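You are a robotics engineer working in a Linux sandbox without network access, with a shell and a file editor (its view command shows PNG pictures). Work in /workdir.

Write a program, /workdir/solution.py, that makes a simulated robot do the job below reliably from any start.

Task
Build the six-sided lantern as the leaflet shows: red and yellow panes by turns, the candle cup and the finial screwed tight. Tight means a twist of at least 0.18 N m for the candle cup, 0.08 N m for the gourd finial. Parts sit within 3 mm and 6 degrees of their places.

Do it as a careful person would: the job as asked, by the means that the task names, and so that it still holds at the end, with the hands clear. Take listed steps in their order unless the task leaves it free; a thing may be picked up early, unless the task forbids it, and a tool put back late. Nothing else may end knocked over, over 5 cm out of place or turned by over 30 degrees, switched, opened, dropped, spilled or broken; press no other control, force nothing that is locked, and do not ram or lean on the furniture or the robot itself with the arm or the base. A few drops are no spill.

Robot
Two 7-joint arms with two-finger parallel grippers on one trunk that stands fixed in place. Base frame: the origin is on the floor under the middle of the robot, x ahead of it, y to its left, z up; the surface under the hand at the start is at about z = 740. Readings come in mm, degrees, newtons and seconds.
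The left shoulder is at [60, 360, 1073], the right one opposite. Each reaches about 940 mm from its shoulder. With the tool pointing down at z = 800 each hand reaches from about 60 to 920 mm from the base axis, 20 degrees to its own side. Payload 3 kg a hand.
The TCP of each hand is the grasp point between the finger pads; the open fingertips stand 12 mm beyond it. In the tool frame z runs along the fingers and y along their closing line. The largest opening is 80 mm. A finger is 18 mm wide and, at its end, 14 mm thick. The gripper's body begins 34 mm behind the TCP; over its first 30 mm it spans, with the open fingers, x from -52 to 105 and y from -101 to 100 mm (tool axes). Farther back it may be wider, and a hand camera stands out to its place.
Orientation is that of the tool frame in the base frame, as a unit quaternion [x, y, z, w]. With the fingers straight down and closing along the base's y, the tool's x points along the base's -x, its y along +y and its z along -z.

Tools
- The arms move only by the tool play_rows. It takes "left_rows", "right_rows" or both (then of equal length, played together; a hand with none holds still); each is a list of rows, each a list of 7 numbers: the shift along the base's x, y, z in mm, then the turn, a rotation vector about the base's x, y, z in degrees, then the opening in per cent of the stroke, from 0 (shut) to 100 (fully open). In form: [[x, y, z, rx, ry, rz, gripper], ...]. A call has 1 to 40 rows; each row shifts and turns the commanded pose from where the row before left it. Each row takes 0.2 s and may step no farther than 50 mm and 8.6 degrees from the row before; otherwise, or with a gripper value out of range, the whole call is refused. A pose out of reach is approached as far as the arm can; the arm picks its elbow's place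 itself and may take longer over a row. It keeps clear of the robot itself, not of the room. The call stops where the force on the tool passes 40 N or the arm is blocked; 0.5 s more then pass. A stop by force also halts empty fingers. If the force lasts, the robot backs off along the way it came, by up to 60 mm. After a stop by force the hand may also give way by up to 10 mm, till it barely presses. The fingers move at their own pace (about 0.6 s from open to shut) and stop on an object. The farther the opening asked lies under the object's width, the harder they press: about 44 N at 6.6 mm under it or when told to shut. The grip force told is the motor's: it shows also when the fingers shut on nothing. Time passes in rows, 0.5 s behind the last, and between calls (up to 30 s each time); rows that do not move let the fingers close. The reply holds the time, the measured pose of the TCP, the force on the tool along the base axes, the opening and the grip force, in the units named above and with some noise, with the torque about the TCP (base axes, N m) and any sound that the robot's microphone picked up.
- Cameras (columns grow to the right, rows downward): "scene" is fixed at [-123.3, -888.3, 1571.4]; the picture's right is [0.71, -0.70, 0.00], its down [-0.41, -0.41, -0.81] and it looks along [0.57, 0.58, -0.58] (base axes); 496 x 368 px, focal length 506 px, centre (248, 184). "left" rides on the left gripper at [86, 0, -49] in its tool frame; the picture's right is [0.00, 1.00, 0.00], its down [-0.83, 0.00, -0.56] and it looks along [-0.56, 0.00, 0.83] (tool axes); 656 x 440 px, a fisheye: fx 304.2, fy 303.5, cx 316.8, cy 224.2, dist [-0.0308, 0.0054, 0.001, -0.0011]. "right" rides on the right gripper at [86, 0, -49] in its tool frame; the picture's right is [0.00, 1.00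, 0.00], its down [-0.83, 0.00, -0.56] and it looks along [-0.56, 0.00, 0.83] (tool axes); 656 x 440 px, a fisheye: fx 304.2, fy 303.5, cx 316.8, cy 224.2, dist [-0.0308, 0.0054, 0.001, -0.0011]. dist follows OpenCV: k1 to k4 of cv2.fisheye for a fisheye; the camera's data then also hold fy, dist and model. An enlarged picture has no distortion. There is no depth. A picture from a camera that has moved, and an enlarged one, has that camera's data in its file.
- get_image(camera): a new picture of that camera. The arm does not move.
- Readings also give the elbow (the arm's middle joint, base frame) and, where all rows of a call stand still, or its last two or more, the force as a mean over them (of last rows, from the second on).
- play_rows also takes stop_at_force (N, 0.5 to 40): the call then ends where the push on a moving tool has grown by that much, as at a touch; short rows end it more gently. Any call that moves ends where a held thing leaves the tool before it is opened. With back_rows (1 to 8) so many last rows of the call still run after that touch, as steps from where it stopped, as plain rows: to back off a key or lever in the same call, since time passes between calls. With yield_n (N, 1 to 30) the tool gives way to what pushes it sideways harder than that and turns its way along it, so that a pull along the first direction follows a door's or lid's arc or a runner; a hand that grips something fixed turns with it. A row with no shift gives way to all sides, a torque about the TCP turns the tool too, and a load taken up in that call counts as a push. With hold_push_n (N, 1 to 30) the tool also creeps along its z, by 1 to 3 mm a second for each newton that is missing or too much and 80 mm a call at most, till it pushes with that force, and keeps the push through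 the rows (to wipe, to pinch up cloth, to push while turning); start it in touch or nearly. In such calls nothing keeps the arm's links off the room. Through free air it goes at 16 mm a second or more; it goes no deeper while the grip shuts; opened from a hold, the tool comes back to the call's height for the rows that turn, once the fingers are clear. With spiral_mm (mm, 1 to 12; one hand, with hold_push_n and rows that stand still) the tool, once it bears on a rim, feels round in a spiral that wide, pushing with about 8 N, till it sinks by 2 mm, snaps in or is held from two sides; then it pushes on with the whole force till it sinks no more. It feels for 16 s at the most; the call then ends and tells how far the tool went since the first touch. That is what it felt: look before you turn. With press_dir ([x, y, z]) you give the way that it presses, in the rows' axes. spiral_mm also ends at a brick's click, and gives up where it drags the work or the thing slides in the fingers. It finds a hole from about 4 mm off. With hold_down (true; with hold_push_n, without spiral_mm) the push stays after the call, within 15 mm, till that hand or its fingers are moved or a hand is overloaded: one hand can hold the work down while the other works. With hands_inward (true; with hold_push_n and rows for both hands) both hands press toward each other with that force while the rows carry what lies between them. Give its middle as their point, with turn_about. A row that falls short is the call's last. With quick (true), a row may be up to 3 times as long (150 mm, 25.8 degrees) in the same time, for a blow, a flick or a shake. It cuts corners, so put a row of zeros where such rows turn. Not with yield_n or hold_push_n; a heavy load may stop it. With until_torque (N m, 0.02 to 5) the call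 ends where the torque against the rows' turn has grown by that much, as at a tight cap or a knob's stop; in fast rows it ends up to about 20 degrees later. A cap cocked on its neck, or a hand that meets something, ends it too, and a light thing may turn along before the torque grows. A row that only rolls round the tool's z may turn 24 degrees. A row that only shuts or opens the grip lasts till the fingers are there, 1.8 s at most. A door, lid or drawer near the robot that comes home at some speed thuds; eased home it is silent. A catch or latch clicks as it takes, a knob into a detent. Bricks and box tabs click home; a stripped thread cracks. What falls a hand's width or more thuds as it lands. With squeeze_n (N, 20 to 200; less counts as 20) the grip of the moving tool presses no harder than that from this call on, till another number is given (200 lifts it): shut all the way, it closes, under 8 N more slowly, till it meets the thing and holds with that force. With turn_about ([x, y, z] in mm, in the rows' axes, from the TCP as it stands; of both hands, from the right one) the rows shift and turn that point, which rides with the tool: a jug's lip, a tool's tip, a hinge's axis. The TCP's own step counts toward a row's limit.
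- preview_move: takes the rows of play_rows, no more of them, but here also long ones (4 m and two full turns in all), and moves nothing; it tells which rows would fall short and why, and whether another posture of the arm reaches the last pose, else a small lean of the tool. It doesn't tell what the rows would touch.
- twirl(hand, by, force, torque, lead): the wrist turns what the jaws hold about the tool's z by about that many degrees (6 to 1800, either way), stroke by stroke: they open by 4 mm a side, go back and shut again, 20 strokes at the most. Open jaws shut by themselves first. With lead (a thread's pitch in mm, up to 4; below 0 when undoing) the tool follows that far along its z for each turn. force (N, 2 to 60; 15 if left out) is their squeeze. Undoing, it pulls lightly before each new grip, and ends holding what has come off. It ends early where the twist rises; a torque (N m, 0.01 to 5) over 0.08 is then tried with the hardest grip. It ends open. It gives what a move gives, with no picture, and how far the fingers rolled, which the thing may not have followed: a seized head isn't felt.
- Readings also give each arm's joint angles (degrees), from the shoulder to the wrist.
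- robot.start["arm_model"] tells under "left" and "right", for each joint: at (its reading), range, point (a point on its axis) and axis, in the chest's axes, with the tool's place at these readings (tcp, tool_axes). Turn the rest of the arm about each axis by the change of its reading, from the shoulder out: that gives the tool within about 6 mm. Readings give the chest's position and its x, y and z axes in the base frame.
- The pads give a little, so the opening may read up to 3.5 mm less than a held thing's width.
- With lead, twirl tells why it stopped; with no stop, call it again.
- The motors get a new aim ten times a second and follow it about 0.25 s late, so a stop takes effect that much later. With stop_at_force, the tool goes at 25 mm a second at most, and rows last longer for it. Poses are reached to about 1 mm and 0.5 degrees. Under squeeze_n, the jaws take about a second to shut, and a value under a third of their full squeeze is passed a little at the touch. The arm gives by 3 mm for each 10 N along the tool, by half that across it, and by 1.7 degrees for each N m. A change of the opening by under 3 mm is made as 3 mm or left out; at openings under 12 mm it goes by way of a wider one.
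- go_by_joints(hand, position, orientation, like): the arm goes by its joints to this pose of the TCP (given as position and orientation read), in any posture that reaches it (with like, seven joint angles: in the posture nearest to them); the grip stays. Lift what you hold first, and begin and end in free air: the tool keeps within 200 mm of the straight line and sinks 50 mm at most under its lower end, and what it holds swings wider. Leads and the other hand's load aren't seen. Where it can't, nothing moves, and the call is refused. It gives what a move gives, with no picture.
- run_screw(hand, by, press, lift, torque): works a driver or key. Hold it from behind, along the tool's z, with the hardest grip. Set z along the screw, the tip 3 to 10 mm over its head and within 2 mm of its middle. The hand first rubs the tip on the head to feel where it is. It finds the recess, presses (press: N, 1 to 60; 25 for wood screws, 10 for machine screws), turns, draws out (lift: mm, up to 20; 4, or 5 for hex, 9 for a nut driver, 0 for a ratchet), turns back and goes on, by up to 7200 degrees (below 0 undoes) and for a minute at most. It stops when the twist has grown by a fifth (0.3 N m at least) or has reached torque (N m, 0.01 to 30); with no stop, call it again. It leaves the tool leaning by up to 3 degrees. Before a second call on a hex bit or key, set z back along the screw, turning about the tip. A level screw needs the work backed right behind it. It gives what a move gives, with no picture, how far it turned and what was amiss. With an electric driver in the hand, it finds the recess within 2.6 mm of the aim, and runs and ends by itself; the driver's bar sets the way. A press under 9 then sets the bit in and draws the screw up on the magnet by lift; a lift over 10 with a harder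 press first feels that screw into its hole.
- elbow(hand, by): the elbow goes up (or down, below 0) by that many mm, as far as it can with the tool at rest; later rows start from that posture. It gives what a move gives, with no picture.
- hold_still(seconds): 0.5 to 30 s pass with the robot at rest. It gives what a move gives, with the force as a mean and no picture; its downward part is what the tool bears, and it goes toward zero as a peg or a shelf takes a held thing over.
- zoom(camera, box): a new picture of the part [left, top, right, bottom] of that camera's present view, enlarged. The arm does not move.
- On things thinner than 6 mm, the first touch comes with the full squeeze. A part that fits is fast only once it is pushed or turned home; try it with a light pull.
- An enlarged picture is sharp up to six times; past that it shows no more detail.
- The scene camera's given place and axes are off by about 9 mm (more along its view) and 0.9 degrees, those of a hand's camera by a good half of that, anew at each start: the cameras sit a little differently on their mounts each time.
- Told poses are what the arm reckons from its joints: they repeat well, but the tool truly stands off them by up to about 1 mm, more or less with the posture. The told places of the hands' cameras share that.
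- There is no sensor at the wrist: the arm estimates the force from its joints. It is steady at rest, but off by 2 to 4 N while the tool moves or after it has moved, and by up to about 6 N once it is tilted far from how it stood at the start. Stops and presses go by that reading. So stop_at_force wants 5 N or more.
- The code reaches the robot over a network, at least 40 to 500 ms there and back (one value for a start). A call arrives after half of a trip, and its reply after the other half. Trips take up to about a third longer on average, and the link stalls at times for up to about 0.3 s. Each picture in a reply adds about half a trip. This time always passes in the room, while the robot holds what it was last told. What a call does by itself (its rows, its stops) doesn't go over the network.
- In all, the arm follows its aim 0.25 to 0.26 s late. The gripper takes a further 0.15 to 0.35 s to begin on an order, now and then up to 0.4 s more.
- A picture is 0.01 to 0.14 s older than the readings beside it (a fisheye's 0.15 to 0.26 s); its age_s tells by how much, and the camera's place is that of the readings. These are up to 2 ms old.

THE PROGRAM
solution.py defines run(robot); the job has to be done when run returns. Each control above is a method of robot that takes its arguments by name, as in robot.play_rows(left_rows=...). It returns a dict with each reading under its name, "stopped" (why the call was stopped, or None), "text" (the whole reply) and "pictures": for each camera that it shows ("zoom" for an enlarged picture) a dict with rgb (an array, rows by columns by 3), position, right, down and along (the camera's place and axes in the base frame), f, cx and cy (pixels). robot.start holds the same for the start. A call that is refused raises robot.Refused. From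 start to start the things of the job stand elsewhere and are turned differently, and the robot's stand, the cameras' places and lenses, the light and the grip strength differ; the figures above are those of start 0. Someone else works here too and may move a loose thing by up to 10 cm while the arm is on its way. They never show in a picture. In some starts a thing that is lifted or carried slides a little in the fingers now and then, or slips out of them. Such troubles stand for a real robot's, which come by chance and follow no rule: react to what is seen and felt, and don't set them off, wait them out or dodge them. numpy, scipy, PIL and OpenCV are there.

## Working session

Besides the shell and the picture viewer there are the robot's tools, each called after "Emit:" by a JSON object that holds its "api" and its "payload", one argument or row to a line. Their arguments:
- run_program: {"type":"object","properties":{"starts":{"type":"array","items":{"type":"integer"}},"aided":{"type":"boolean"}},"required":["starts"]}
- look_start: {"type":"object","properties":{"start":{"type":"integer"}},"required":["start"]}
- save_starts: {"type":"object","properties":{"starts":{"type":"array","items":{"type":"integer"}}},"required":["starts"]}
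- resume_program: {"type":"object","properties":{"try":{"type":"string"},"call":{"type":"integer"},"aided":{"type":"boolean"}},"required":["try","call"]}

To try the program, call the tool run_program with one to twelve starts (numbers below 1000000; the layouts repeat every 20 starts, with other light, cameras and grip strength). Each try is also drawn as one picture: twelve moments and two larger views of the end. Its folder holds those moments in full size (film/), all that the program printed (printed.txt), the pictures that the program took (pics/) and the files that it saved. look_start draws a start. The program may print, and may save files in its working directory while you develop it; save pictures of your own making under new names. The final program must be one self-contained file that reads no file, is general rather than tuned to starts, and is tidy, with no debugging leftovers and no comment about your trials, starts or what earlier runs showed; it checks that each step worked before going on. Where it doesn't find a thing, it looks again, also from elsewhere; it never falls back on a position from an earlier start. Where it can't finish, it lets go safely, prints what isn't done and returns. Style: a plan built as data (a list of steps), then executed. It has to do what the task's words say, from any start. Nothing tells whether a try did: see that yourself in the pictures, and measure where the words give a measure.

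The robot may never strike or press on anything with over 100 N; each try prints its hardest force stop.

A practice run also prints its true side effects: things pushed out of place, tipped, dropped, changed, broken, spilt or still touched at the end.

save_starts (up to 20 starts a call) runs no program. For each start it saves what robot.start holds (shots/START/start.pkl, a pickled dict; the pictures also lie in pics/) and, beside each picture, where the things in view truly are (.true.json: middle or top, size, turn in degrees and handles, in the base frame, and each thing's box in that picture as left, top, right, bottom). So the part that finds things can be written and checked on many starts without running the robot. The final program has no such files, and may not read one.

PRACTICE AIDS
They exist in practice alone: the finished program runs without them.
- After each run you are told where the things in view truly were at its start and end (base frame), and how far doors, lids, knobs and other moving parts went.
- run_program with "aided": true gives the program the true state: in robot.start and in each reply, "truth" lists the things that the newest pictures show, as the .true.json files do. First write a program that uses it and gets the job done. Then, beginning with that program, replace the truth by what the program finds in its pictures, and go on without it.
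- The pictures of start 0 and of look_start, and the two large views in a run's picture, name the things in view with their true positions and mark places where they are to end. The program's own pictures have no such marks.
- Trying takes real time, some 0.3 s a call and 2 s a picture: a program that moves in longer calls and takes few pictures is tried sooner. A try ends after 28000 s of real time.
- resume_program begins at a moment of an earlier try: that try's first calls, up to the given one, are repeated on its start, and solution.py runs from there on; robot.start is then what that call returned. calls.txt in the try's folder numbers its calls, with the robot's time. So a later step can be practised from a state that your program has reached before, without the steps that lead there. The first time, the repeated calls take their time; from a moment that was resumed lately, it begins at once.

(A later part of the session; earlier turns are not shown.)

```bash
cd /workdir && wc -l src/*.py dev/*.py && cat src/a_geometry.py src/b_models.py
```

```text
   204 src/a_geometry.py
   188 src/b_models.py
   245 src/c_vision.py
   105 src/d_world.py
   208 src/e_search.py
   225 src/f_arm.py
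   240 src/g_lookout.py
   408 src/h_builder.py
    51 src/i_plan.py
    51 dev/core.py
    31 dev/exp_common.py
    64 dev/fake.py
    17 dev/falsepos.py
    29 dev/held.py
     8 dev/ins.py
   123 dev/layer.py
     7 dev/layouts.py
    61 dev/lib0.py
    20 dev/meas.py
    11 dev/mont.py
    38 dev/param_models.py
    19 dev/relerr.py
     8 dev/sub.py
    20 dev/surv.py
  2381 total
"""Builds the six-sided table lantern with two arms.

Every part has a measured model. The models are fitted to the edges in the hand
cameras' pictures, both on the table and in the fingers, and the arm is steered
by the difference between the held part and its place. Units: mm, degrees, N.
"""
import contextlib
import itertools
from dataclasses import dataclass
from functools import cached_property

import cv2
import numpy as np
from scipy import ndimage
from scipy.spatial import ConvexHull
from scipy.spatial.transform import Rotation

HANDS = ("left", "right")
TABLE = 740.0
UP = np.array([0.0, 0.0, 1.0])
RANDOM = np.random.default_rng(0)


class Trouble(Exception):
    """A step did not work as it should."""


# ------------------------------------------------------------------ frames

def shift(x=0.0, y=0.0, z=0.0):
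    frame = np.eye(4)
    frame[:3, 3] = x, y, z
    return frame


def turn(x=0.0, y=0.0, z=0.0):
    """The frame turned by a rotation vector in degrees."""
    frame = np.eye(4)
    frame[:3, :3] = cv2.Rodrigues(np.radians([x, y, z], dtype=float))[0]
    return frame


def inverse(frame):
    return np.linalg.inv(frame)


def apply(frame, points):
    return np.asarray(points, float) @ frame[:3, :3].T + frame[:3, 3]


def origin(frame):
    return frame[:3, 3].copy()


def placed(frame, point):
    frame = frame.copy()
    frame[:3, 3] = point
    return frame


def nudged(frame, step):
    """The frame shifted along and turned about the outer axes, at its own origin."""
    return placed(turn(*step[3:6]) @ frame, origin(frame) + step[:3])


def difference(start, goal):
    """The step that nudges one frame onto another."""
    spin = Rotation.from_matrix(goal[:3, :3] @ start[:3, :3].T).as_rotvec(degrees=True)
    return np.r_[origin(goal) - origin(start), spin]


def norm(vector):
    return float(np.linalg.norm(vector))


def unit(vector):
    return vector / np.maximum(np.linalg.norm(vector, axis=-1, keepdims=True), 1e-9)


def wrap(angle, period=360.0):
    return (angle + period / 2) % period - period / 2


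def bearing(vector):
    return float(np.degrees(np.arctan2(vector[1], vector[0])))


def tilt(frame):
    """The angle between the frame's z and the vertical."""
    return float(np.degrees(np.arccos(np.clip(frame[2, 2], -1, 1))))


def aligning(axis, goal):
    """The least turn that brings one direction onto another."""
    normal = np.cross(axis, goal)
    angle = np.degrees(np.arctan2(norm(normal), axis @ goal))
    return turn(*(unit(normal) * angle)) if norm(normal) > 1e-9 else turn(x=angle)


def tool_pose(point, yaw, pitch=0.0, roll=0.0):
    """Fingers down; at yaw 0 the camera is on the robot's side, and pitch raises it."""
    return shift(*point) @ turn(z=yaw) @ turn(y=pitch) @ turn(x=roll) @ turn(y=180)


def tool_yaw(tool):
    return wrap(bearing(tool[:3, 1]) - 90)


# ------------------------------------------------------------------ shapes

@dataclass
class Shape:
    """A mesh. Each edge names two corners, the two faces at it, and whether it shows as a crease."""
    corners: np.ndarray
    faces: np.ndarray
    normals: np.ndarray
    edges: np.ndarray

    def __add__(self, other):
        corners, faces = len(self.corners), len(self.faces)
        return Shape(np.vstack([self.corners, other.corners]),
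                     np.vstack([self.faces, other.faces + corners]),
                     np.vstack([self.normals, other.normals]),
                     np.vstack([self.edges, other.edges + [corners, corners, faces, faces, 0]]))

    def moved(self, frame):
        return Shape(apply(frame, self.corners), self.faces, self.normals @ frame[:3, :3].T, self.edges)

    def plain(self):
        """The same body, hiding what lies behind it but with no edges to look for."""
        return Shape(self.corners, self.faces, self.normals, self.edges[:0])

    def dots(self, spacing):
        """Points all over the surface, at most this far apart."""
        a, b, c = (self.corners[self.faces[:, k]] for k in range(3))
        steps = np.ceil(np.linalg.norm([b - a, c - b, a - c], axis=2).max(0) / spacing).clip(1).astype(int)
        points = []
        for n in np.unique(steps):
            shares = np.array([(i, j, n - i - j) for i in range(n + 1) for j in range(n + 1 - i)]) / n
            points.append((shares @ np.stack([a, b, c], 1)[steps == n]).reshape(-1, 3))
        points = np.vstack(points)
        return points[np.unique(np.floor(points / spacing * 2), axis=0, return_index=True)[1]]


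def joined(shapes):
    shapes = list(shapes)
    return sum(shapes[1:], shapes[0])


def loft(rings, creases=(), ribs=False):
    """The skin over rings of points that run anticlockwise and climb on the outside."""
    rings = np.asarray(rings, float)
    count, sides = rings.shape[:2]
    ring, side = np.divmod(np.arange((count - 1) * sides), sides)
    a, b = ring * sides + side, ring * sides + (side + 1) % sides
    c, d = b + sides, a + sides
    corners = rings.reshape(-1, 3)
    normals = unit(np.cross(corners[c] - corners[a], corners[d] - corners[b]))
    before = ring * sides + (side - 1) % sides
    along = np.c_[a, d, a, before, ribs & ((normals * normals[before]).sum(1) < 0.6)]
    around = np.c_[a, b, a, a - sides, np.isin(ring, creases)][ring > 0]
    return Shape(corners, np.vstack([np.c_[a, b, c], np.c_[a, c, d]]),
                 np.vstack([normals, normals]), np.vstack([along, around]))


def lathe(profile, creases=(), sides=40, ribs=False):
    """A turned body from (radius, height) pairs; with few sides the radius is that of the flats."""
    angle = np.arange(sides) * 2 * np.pi / sides
    scale = 1 / np.cos(np.pi / sides) if sides < 12 else 1.0
    return loft([np.c_[r * scale * np.cos(angle), r * scale * np.sin(angle), np.full(sides, z)]
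                 for r, z in profile], creases, ribs)


def slab(*levels, creases=(), ribs=False):
    """A body through rectangles, each given as (x0, x1, y0, y1, z) from the lowest up."""
    rings = [np.array([[x0, y0, z], [x1, y0, z], [x1, y1, z], [x0, y1, z]], float)
             for x0, x1, y0, y1, z in levels]
    ends = [np.tile(ring.mean(0), (4, 1)) for ring in (rings[0], rings[-1])]
    return loft([ends[0], *rings, ends[1]], creases, ribs)


def box(x0, x1, y0, y1, z0, z1):
    return slab((x0, x1, y0, y1, z0), (x0, x1, y0, y1, z1), creases=(1, 2), ribs=True)


def outline(points, normal):
    """A closed line drawn on a face."""
    index = np.arange(len(points))
    return Shape(np.array(points, float), np.zeros((1, 3), int), np.array([normal], float),
                 np.c_[index, np.roll(index, -1), 0 * index, 0 * index, 0 * index + 1])


def tube(path, radius, sides=10):
    """A wire along a path of (x, z) pairs."""
    path = np.array([[x, 0, z] for x, z in path], float)
    across = np.array([0.0, 1.0, 0.0])
    angle = (np.arange(sides) * 2 * np.pi / sides)[:, None]
    return loft([point + radius * (np.cos(angle) * across + np.sin(angle) * np.cross(way, across))
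                 for point, way in zip(path, unit(np.gradient(path, axis=0)))])


def sixfold(shape, phase=0.0):
    return joined(shape.moved(turn(z=phase + 60 * k)) for k in range(6))


# ------------------------------------------------------------------ the parts and the hand

DECK = 32.0
SLOT_RADIUS = 47.6
TONGUE = 14.0
PANE_HEIGHT = 119.0
HOLDER_SLOTS = [shift(x, y, 6) for y in (-33, 33) for x in (-72, 0, 72)]
PLAY = 6.5
WINDOW = np.array([(-20.2, 0, 20.5), (20.2, 0, 20.5), (20.2, 0, 112.7), (-20.2, 0, 112.7)])


def leaning(angle):
    """A pane in its slot of the holder, where it leans by up to the play, at first towards +y."""
    return shift(z=TONGUE / 2) @ turn(x=-angle) @ shift(z=-TONGUE / 2)


def rectangle(length, width):
    return outline([(x * length / 2, y * width / 2, 0) for x, y in ((-1, -1), (1, -1), (1, 1), (-1, 1))], UP)


def holder_shape():
    slots = [rectangle(42, 7.5).moved(slot @ shift(z=TONGUE)) for slot in HOLDER_SLOTS]
    return box(-102, 102, -50, 50, 0, 20) + joined(slots)


def base_shape():
    slot = rectangle(40.6, 6.6).moved(shift(0, SLOT_RADIUS, DECK))
    body = lathe([(0, 0), (65.8, 0), (65.8, 6), (56, 12), (56, 19), (62.35, 19), (62.35, DECK), (0, DECK)], (6,), 6)
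    return body + sixfold(slot) + lathe([(3.9, DECK), (3.9, 45), (3, 46), (0, 46)], sides=20)


def roof_shape():
    body = lathe([(0, 9), (51.3, 9), (51.3, 6), (54.5, 0), (58.8, 0), (58.8, 9), (65.8, 9), (65.8, 13),
                  (48, 16), (30, 23.7), (12, 38), (0, 38)], (4, 7), 6)
    knob = lathe([(0, 36), (15, 36), (15, 51.3), (14.3, 52), (2.9, 52), (2.9, 63.3), (2.3, 64), (0, 64)], sides=32)
    rib = tube([(16.4, 36.7), (35, 23.9), (55, 16.4), (74, 13.9), (77.6, 16.8), (80.7, 22.2)], 1.6)
    return body + knob + sixfold(rib)


def pane_shape():
    window = outline(WINDOW - (0, 3, 0), (0, -1, 0))
    tongue = slab((-19, 19, -2, 2, 0), (-20, 20, -3, 3, 1.3), (-20, 20, -3, 3, TONGUE))
    frame = slab((-24, 24, -2.2, 2.2, TONGUE), (-25, 25, -3, 3, TONGUE + 1), (-25, 25, -3, 3, PANE_HEIGHT - 1),
                 (-24, 24, -2.4, 2.4, PANE_HEIGHT), creases=(4,), ribs=True)
    joints = rectangle(40, 4.8).moved(shift(z=PANE_HEIGHT))
    return tongue + frame + joints + window + window.moved(turn(z=180))


def finger_shapes(opening):
    """The tips and shanks of both fingers, with a little to spare."""
    inner = opening / 2
    tip = box(-10, 10, inner - 0.5, inner + 15, -7, 12.5)
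    shank = slab((-13, 13, inner + 4, inner + 27, -36), (-10, 10, inner - 0.5, inner + 15, -7))
    return [shape.moved(turn(z=side)).plain() for shape in (tip, shank) for side in (0, 180)]


def hand_boxes(opening):
    """The hand as boxes in the tool frame, each a low and a high corner: the fingers come first."""
    inner = opening / 2
    return np.array([
        [(-9, inner, -7), (9, inner + 14.5, 12)], [(-9, -inner - 14.5, -7), (9, -inner, 12)],
        [(-11, inner, -18), (11, inner + 21, -7)], [(-11, -inner - 21, -18), (11, -inner, -7)],
        [(-12, inner, -34), (12, inner + 27, -18)], [(-12, -inner - 27, -34), (12, -inner, -18)],
        [(-26, -101, -48), (26, 101, -34)], [(-33, -103, -105), (33, 103, -48)],
        [(-52, -45, -105), (-26, 45, -39)], [(26, -28, -125), (98, 28, -42)], [(98, -28, -125), (112, 28, -60)],
        [(-55, -55, -275), (55, 55, -105)]], float)


@dataclass(eq=False)
class Kind:
    """A sort of thing, with its z up as it is mounted.

    It is held across its width at the grip height, and lying on its side at the flank height.
    It looks the same after a turn by its symmetry (0: any turn), and rights itself from a lean.
    """
    name: str
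    shape: Shape
    tints: tuple
    grip: float = 0.0
    flank: float = 0.0
    width: float = 0.0
    symmetry: float = 0.0
    lean: float = 0.0

    def __post_init__(self):
        self.bounds = np.array([self.shape.corners.min(0), self.shape.corners.max(0)])
        self.middle, self.height = self.bounds.mean(0), self.bounds[1, 2]
        self.radius = float(np.linalg.norm(self.shape.corners - self.middle, axis=1).max())
        self.dots = self.shape.dots(np.clip(self.radius / 18, 3.5, 9))
        self.hull = self.shape.corners[ConvexHull(self.shape.corners).vertices]


BASE = Kind("base", base_shape(), ("rosewood",), symmetry=60, lean=10)
HOLDER = Kind("holder", holder_shape(), ("beech",), symmetry=180)
LEAFLET = Kind("leaflet", slab((-210, 210, -96.5, 96.5, 0), (-210, 210, -1, 1, 265), ribs=True),
               ("cream", "grey", "brass", "rosewood", "red"), symmetry=180)
ROOF = Kind("roof", roof_shape(), ("rosewood",), grip=51.5, flank=51.5, width=30, symmetry=60, lean=10)
RED = Kind("red pane", pane_shape(), ("red",), grip=112, flank=105, width=6, symmetry=180)
YELLOW = Kind("yellow pane", pane_shape(), ("brass",), grip=112, flank=105, width=6, symmetry=180)
PAN = Kind("drip pan", lathe([(4.5, 2), (4.5, 0), (20, 0), (26, 5), (26, 12), (24.6, 12), (24.6, 5.3), (19, 2),
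                              (4.5, 2), (4.5, 0)], (1, 3, 4, 5, 6, 8)),
           ("brass",), grip=14, flank=8, width=52, lean=102)
CUP = Kind("candle cup", lathe([(0, 12), (4.3, 12), (4.3, 0), (11, 0), (11, 3), (8, 6), (8, 11), (14.5, 16),
                                (14.5, 34), (12.6, 34), (11.25, 33), (11.25, 18), (0, 18)], (2, 3, 4, 7, 8, 10)),
           ("brass",), grip=26.5, flank=25, width=29, lean=14)
CANDLE = Kind("candle", lathe([(0, 0), (10, 0), (10.9, 1), (10.9, 52), (2.4, 52), (4.4, 57.7), (1, 70), (0, 70)],
                              (3,)), ("cream",), grip=44, flank=44, width=22, lean=7)
FINIAL = Kind("finial", lathe([(0, 9), (3.3, 9), (3.3, 0), (11, 0), (13.5, 3), (13.5, 14), (11, 18), (6, 21),
                               (8.5, 25), (8.5, 29), (0.05, 38), (0, 38)], (2, 3)),
              ("brass",), grip=15, flank=11, width=27, lean=22)
PANES = (RED, YELLOW)
SWAY = Kind("room of a pane in the holder", slab((-26, 26, -4, 4, TONGUE), (-26, 26, -16, 16, PANE_HEIGHT)), ())

LENS = np.array([[0, -0.8269, -0.5624, 86], [1, 0, 0, 0], [0, -0.5624, 0.8269, -48.6], [0, 0, 0, 1]])

# Colours as the logarithms of red and blue over green, less those of the felt.
TINTS = {"felt": (0, 0), "brass": (0.47, -0.58), "cream": (0.29, 0.05), "grey": (0.22, 0.22),
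         "rosewood": (0.76, 0.06), "beech": (0.48, -0.16), "red": (1.3, -0.2)}


@dataclass(eq=False)
class Seat:
    """Where a kind of part goes, in the frame of its host.

    It goes in by the depth, the last of which may be a thread with a pitch that is tightened to the twist (N m).
    While the host is looked at, the part waits that far aside from its way in.
    """
    kind: Kind
    host: Kind
    frame: np.ndarray
    depth: float
    thread: float = 0.0
    pitch: float = 0.0
    twist: float = 0.0
    aside: float = 0.0


class Thing:
    """A thing whose pose counts from its host, a thing or an arm, if it has one; it is None while unknown."""

    def __init__(self, kind, pose=None, host=None):
        self.kind, self.seat, self.goal, self.last_pose = kind, None, None, None
        self.local, self.host = pose, host

    @property
    def pose(self):
        if self.host is None:
            return self.local
        return None if self.host.pose is None else self.host.pose @ self.local

    def put(self, pose, host=None, seat=None):
        self.local, self.host, self.seat = inverse(host.pose) @ pose if host else pose, host, seat

    def correct(self, pose):
        """Gives the thing this pose by moving the whole stack that it is part of."""
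        self.root.put(pose @ inverse(self.pose) @ self.root.pose)

    def forget(self):
        if self.pose is not None:
            self.last_pose = self.pose
            self.put(None)

    @property
    def root(self):
        """The thing at the bottom of the stack that this one is part of."""
        return self.host.root if isinstance(self.host, Thing) else self

    def rides_on(self, host):
        return self.host is host or (isinstance(self.host, Thing) and self.host.rides_on(host))

    @property
    def stowed(self):
        """Whether it stands in the holder."""
        return isinstance(self.host, Thing) and self.host.kind is HOLDER

    @property
    def body(self):
        """The kind whose shape takes up all the room that the thing may take."""
        return SWAY if self.stowed else self.kind

    @property
    def middle(self):
        return apply(self.pose, self.kind.middle)

    @property
    def hull(self):
        return apply(self.pose, self.body.hull)
```

```bash
cd /workdir && cat src/c_vision.py src/d_world.py
```

```text
# ------------------------------------------------------------------ pictures

class View:
    """A picture from a hand's camera; near holds the shapes of the fingers and their load in the tool frame."""

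    def __init__(self, picture, tool, mount, near=(), felt=None):
        self.rgb = picture["rgb"].astype(np.float32)
        self.soft = cv2.GaussianBlur(self.rgb, (0, 0), 0.8)
        self.size = np.array(self.rgb.shape[1::-1])
        self.focal = np.array([picture["f"], picture.get("fy", picture["f"])])
        self.centre = np.array([picture["cx"], picture["cy"]])
        self.dist = picture.get("dist") if picture.get("model") == "fisheye" else None
        self.tool, self.camera, self.near, self.felt = tool, tool @ mount, near, felt

    def bend(self, angle):
        return angle * (1 + sum(k * angle ** (2 * i + 2) for i, k in enumerate(self.dist)))

    def project(self, points):
        """The pixels of points given in the camera's frame."""
        flat, depth = points[..., :2], points[..., 2:]
        if self.dist is None:
            return flat / np.maximum(depth, 1.0) * self.focal + self.centre
        radius = np.maximum(np.linalg.norm(flat, axis=-1, keepdims=True), 1e-9)
        return flat / radius * self.bend(np.minimum(np.arctan2(radius, depth), 1.5)) * self.focal + self.centre

    def pixels(self, points):
        return self.project(apply(inverse(self.camera), points))

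    def inside(self, pixels, margin=2.0):
        good = ((pixels >= margin) & (pixels <= self.size - 1 - margin)).all(-1)
        if self.dist is not None:
            good &= np.linalg.norm((pixels - self.centre) / self.focal, axis=-1) < 1.0
        return good

    def hand(self):
        """The fingers and their load in the base frame."""
        return joined(self.near).moved(self.tool).plain()

    def silhouette(self, points, margin=0):
        """The pixels covered by the convex hull of these points."""
        mask = np.zeros(self.rgb.shape[:2], np.uint8)
        points = apply(inverse(self.camera), points)
        if (points[:, 2] > 5).sum() > 2:
            corners = np.clip(self.project(points[points[:, 2] > 5]), -3000, 3000)
            line = cv2.convexHull(np.rint(corners).astype(np.int32))
            cv2.fillConvexPoly(mask, line, 1)
            cv2.polylines(mask, [line], True, 1, 2 * margin + 1)
        return mask > 0

    @cached_property
    def open_pixels(self):
        """The pixels that show the room rather than the hand or the lens's rim."""
        pixels = np.dstack(np.meshgrid(*map(np.arange, self.size)))
        hand = [self.silhouette(apply(self.tool, shape.corners), 3) for shape in self.near]
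        return self.inside(pixels, 1) & ~np.any(hand, 0)

    @cached_property
    def chroma(self):
        soft = cv2.GaussianBlur(self.rgb, (0, 0), 2.0 if self.dist is None else 0.8) + 4
        return np.log(soft[..., [0, 2]] / soft[..., 1:2])

    def felt_chroma(self):
        """The colour in which this camera shows the felt, if it shows enough of it."""
        green = (self.chroma.max(2) < -0.04) & (self.chroma.sum(2) < -0.25) & (self.soft[..., 1] > 30)
        return np.median(self.chroma[green], 0) if green.mean() > 0.03 else self.felt

    @cached_property
    def labels(self):
        """Each pixel's nearest tint; the felt's counts only where it is close."""
        distance = np.stack([np.linalg.norm(self.chroma - self.felt - tint, axis=2) for tint in TINTS.values()])
        distance[0] = np.where(distance[0] < 0.115, 0, 9)
        return np.where(self.open_pixels, distance.argmin(0), -1)

    def tinted(self, *tints):
        return np.isin(self.labels, [list(TINTS).index(tint) for tint in tints])


def sample(image, pixels):
    pixels = np.asarray(pixels, np.float32)
    return cv2.remap(image, pixels[..., 0], pixels[..., 1], cv2.INTER_LINEAR, borderMode=cv2.BORDER_REPLICATE)


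def hidden(points, shape, slack=0.01):
    """Which points lie behind the shape, both in the camera's frame."""
    a, b, c = (shape.corners[shape.faces[:, k]] for k in range(3))
    normals = np.cross(b - a, c - a)
    offsets = (normals * a).sum(1)
    front = offsets < -1e-6
    a, b, c, normals, offsets = a[front], b[front], c[front], normals[front], offsets[front]
    hit = points @ normals.T * (1 - slack) < offsets
    for first, second in ((a, b), (b, c), (c, a)):
        hit &= points @ np.cross(first, second).T <= 0
    return hit.any(1)


def visible_marks(view, shape, frame, others, count, balanced=False):
    """Points spread over the edges that show: their edges' corners and their shares of the way.

    If balanced, each direction in the picture gets as many, so that the ends of a thin thing count.
    """
    body = shape.moved(frame)
    first, second, left, right, crease = shape.edges.T
    facing = [(body.normals[face] * body.corners[first]).sum(1) < 0 for face in (left, right)]
    shows = (facing[0] != facing[1]) | ((crease > 0) & facing[0])
    ends = shape.edges[shows, :2]
    rays = unit(body.corners[ends])
    length = np.linalg.norm(rays[:, 1] - rays[:, 0], axis=1)
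    if balanced:
        ways = unit(np.diff(view.project(body.corners[ends]), axis=1)[:, 0])
        length = length / ((ways @ ways.T) ** 8 @ length + 1e-6)
    total = np.r_[0, np.cumsum(length)]
    way = (np.arange(count) + 0.5) / count * total[-1]
    which = np.minimum(np.searchsorted(total, way) - 1, len(ends) - 1)
    share = ((way - total[which]) / np.maximum(length[which], 1e-9))[:, None]
    ends = ends[which]
    points = body.corners[ends[:, 0]] * (1 - share) + body.corners[ends[:, 1]] * share
    keep = view.inside(view.project(points), 4) & (points[:, 2] > 15)
    keep[keep] = ~hidden(points[keep], body + others.moved(inverse(view.camera)))
    return ends[keep], share[keep]


def edge_strength(view, pixels, normals, offsets):
    """How strongly the colour changes across each mark, at each offset along its normal."""
    line = pixels[:, None] + normals[:, None] * offsets[:, :, None]
    sideways = normals[:, None, ::-1] * [1, -1]
    colour = sum(sample(view.soft, line + k * sideways) for k in (-2.0, 0.0, 2.0)) / 3
    slope = np.linalg.norm(np.gradient(colour, axis=1), axis=2)
    return slope * view.inside(line), colour.mean(2)


class Marks:
    """The edge marks of a shape in several views, and what the pictures hold across them."""

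    def __init__(self, shape, views, others, place, state, free, count, balanced):
        self.parts, self.views = [], views
        trials = [state] + [state + 0.01 * np.eye(len(state))[k] for k in free]
        for index, frames in enumerate(zip(*map(place, trials))):
            view = views[index]
            ends, share = visible_marks(view, shape, frames[0], others[index], count, balanced)
            start, end = shape.corners[ends[:, 0]], shape.corners[ends[:, 1]]
            points = start + (end - start) * share
            pixels = [view.project(apply(frame, points)) for frame in frames]
            along = unit(view.project(apply(frames[0], points + 0.05 * unit(end - start))) - pixels[0])
            normals = along[:, ::-1] * [1, -1]
            slopes = np.stack([((p - pixels[0]) * normals).sum(1) / 0.01 for p in pixels[1:]], 1)
            self.parts.append((pixels[0], normals, slopes))
        self.slopes = np.vstack([part[2] for part in self.parts])

    def scan(self, reach):
        """Reads the pictures up to reach pixels to both sides of every mark."""
        self.reach = reach
        offsets = np.arange(-reach, reach + 1.0)
        read = [edge_strength(view, pixels, normals, np.tile(offsets, (len(pixels), 1)))
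                for view, (pixels, normals, _) in zip(self.views, self.parts) if len(pixels)]
        slope, level = (np.vstack(column) for column in zip(*read))
        before, after = np.roll(slope, 1, 1), np.roll(slope, -1, 1)
        peak = (slope > before) & (slope >= after)
        peak[:, [0, -1]] = False
        contrast = slope / (level + 25)
        self.worth = peak * np.clip((contrast - 0.02) / 0.07, 0, 1)
        self.where = offsets + peak * 0.5 * (after - before) / np.maximum(2 * slope - before - after, 1e-6)

    def search(self, mean, spread, tries=1200):
        """The step that puts most marks on edges, by ever narrower random trials."""
        rows = np.arange(len(self.slopes))
        distance = np.abs(np.arange(-self.reach, self.reach + 1))
        best = np.zeros(len(mean))
        seeds = mean + RANDOM.standard_normal((tries * 2, len(mean))) * spread
        for narrow in (0.2, 0.1, 0.05):
            width = max(1.0, self.reach * narrow * 0.5)
            bell = -0.5 * (distance[distance <= 3 * width] / width) ** 2
            table = np.exp(ndimage.grey_dilation(np.log(self.worth + 1e-3), structure=bell[None]))
            table[:, [0, -1]] = 0
            seeds[0] = best
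            column = np.clip(np.rint(seeds @ self.slopes.T).astype(int) + self.reach, 0, 2 * self.reach)
            score = table[rows, column].mean(1) - 0.002 * (((seeds - mean) / spread) ** 2).sum(1)
            elite = seeds[np.argsort(-score)[:30]]
            best = elite[0]
            seeds = elite[RANDOM.integers(30, size=tries)]
            seeds = seeds + RANDOM.standard_normal(seeds.shape) * spread * narrow
        return best

    def settle(self, step, mean, spread, widths):
        """Robust least squares from a step on; returns it with each mark's weight."""
        rows = np.arange(len(self.slopes))
        for width in widths:
            miss = self.where - (self.slopes @ step)[:, None]
            likely = self.worth * np.exp(-0.5 * (miss / width) ** 2)
            column = likely.argmax(1)
            weight, self.found = likely[rows, column], self.where[rows, column]
            weighted = self.slopes.T * weight / (2 * width ** 2)
            self.certainty = weighted @ self.slopes + np.diag(spread ** -2.0)
            step = np.linalg.solve(self.certainty, weighted @ self.found + mean / spread ** 2)
        return step, weight


@dataclass
class Fit:
    state: np.ndarray
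    support: float
    marks: int
    pose: np.ndarray = None


def fit_state(shape, views, place, spread, others=None, count=350, searches=2, balanced=False):
    """Fits the numbers that place(numbers) turns into the shape's frame in each camera's frame."""
    spread = np.array(spread, float)
    free = np.flatnonzero(spread)
    others = [view.hand() + others if others else view.hand() for view in views]
    state, support, total = np.zeros(len(spread)), 0.0, 0
    for stage in range(searches + 2):
        marks = Marks(shape, views, others, place, state, free, count, balanced)
        total = len(marks.slopes)
        if total < 12:
            return Fit(state, 0.0, total)
        step = np.zeros(len(free))
        if stage < searches:
            wide = spread[free] * 0.4 ** stage
            doubt = np.percentile(np.linalg.norm(marks.slopes * wide, axis=1), 80)
            marks.scan(int(np.clip(2.5 * doubt, 6, 90)))
            step = marks.search(step, wide)
            widths = np.geomspace(max(2.5, marks.reach / 15), 1.5, 6)
        else:
            marks.scan(8)
            widths = (2.5, 2.0, 1.5, 1.2, 1.2, 1.2)
        step, weight = marks.settle(step, -state[free], spread[free], widths)
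        state[free] += step
        support = float(weight.mean())
    return Fit(state, support, total)


def fit_pose(shape, views, pose, spread, others=None, axes=None, **options):
    """Fits a shape's base-frame pose; spread is the doubt in shift and turn along the given axes."""
    axes = np.eye(3) if axes is None else axes[:3, :3]
    cameras = [inverse(view.camera) for view in views]

    def moved(state):
        return nudged(pose, np.r_[axes @ state[:3], axes @ state[3:]])

    fit = fit_state(shape, views, lambda state: [camera @ moved(state) for camera in cameras],
                    spread, others, **options)
    fit.pose = moved(fit.state)
    return fit



# ------------------------------------------------------------------ the table

CELL = 4.0
GRID = np.stack(np.meshgrid(np.arange(180, 1220, CELL), np.arange(-860, 560, CELL), [TABLE], indexing="ij"), -1)[:, :, 0]
CLUTTER_HEIGHT = 66.0


def from_above(views, images, height=0.0):
    """The views' images laid on the grid at a height over the table, and where each view sees it."""
    pixels = [view.pixels(GRID + height * UP) for view in views]
    seen = np.array([view.inside(at) & (sample(view.open_pixels.astype(np.float32), at) > 0.99)
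                     for view, at in zip(views, pixels)])
    return np.array([sample(image.astype(np.float32), at) for image, at in zip(images, pixels)]) * seen, seen


def bare_felt(views):
    """The cells that some view shows to be bare."""
    return from_above(views, [view.tinted("felt") for view in views])[0].max(0) > 0.8


def covered(points):
    """The cells under the convex hull of these points."""
    cells = np.rint((points[:, :2] - GRID[0, 0, :2]) / CELL).astype(np.int32)[:, ::-1].copy()
    return cv2.fillConvexPoly(np.zeros(GRID.shape[:2], np.uint8), cv2.convexHull(cells), 1) > 0


def headroom(frame, boxes):
    """How high the lowest corner of some boxes lies over the table."""
    return float((boxes * frame[2, :3]).min(1).sum(1).min() + frame[2, 3] - TABLE)


def clearance(points, frame, boxes, enough=25.0):
    """The least distance between points and boxes that are given in a frame."""
    local = frame[:3, :3].T @ points.T - (frame[:3, 3] @ frame[:3, :3])[:, None]
    near = (local > boxes.min((0, 1))[:, None] - enough) & (local < boxes.max((0, 1))[:, None] + enough)
    local, boxes = local[:, near[0] & near[1] & near[2]].astype(np.float32), boxes.astype(np.float32)[..., None]
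    squares = sum((local[k] - local[k].clip(boxes[:, 0, k], boxes[:, 1, k])) ** 2 for k in range(3))
    return float(np.sqrt(squares.min(initial=enough ** 2)))


class World:
    """What is known of the table: its felt, the things on it, and the clutter that has no model."""

    def __init__(self):
        self.things = [Thing(kind) for kind in (BASE, ROOF, HOLDER, PAN, CUP, FINIAL, CANDLE)]
        self.table = self.clutter = self.seen = np.zeros(GRID.shape[:2], bool)

    def all(self, *kinds):
        return [thing for thing in self.things if thing.kind in kinds]

    def the(self, kind):
        return self.all(kind)[0]

    def riders(self, host):
        return [thing for thing in self.things if thing.rides_on(host)]

    def seated(self, seat):
        return next((thing for thing in self.things if thing.seat is seat), None)

    def holder_seats(self, part):
        """The free slots of the holder as seats for a part, if it is a pane."""
        taken = [origin(pane.local) for pane in self.things if pane.stowed and pane is not part]
        return [Seat(part.kind, HOLDER, slot, TONGUE) for slot in HOLDER_SLOTS
                if part.kind in PANES and all(norm(origin(slot) - point) > 20 for point in taken)]

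    def standing(self, *but):
        """The things whose place is known and that no hand carries."""
        return [thing for thing in self.things if thing.pose is not None and not thing.root.host and thing not in but]

    def assembly(self, host):
        """A thing's shape with all that sits on it, which hides edges but adds none."""
        load = [(SWAY.shape if thing.stowed else self.assembly(thing)).moved(thing.local).plain()
                for thing in self.things if thing.host is host]
        return joined([host.kind.shape] + load)

    def obstacles(self, *but):
        """Points on everything that the hand has to keep off."""
        cells = GRID[::2, ::2][self.clutter[::2, ::2]]
        columns = [cells + UP * height for height in np.arange(CLUTTER_HEIGHT, 0, -16)]
        return np.vstack(columns + [apply(thing.pose, thing.body.dots) for thing in self.standing(*but)])

    def map_table(self, views):
        patches, _ = ndimage.label(ndimage.binary_opening(bare_felt(views), iterations=2))
        felt = np.isin(patches, np.flatnonzero(np.bincount(patches[patches > 0], minlength=1) > 400))
        if not felt.any():
            raise Trouble("the table is not in sight")
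        corners = cv2.boxPoints(cv2.minAreaRect(GRID[felt][:, :2].astype(np.float32)))
        self.table = covered(corners)

    def map_clutter(self, views):
        strange = [~np.any([view.tinted("felt")] + [view.silhouette(thing.hull, 3) for thing in self.standing()], 0)
                   for view in views]
        shown, seen = from_above(views, strange)
        self.clutter = ndimage.binary_opening((shown.max(0) > 0.5) & self.table & ~bare_felt(views), iterations=2)
        self.seen = seen.any(0)

    def free_spots(self, radius, *but):
        """Points of the felt with that much room, each with its distance from the nearest thing."""
        taken = np.any([self.clutter] + [covered(thing.hull) for thing in self.standing(*but)], 0)
        room, rim = (ndimage.distance_transform_edt(np.pad(cells, 1))[1:-1:5, 1:-1:5] * CELL
                     for cells in (~taken, self.table & self.seen))
        good = (room > radius + 12) & (rim > radius + 5)
        return list(zip(GRID[::5, ::5][good], np.minimum(room, rim + 40)[good]))
```

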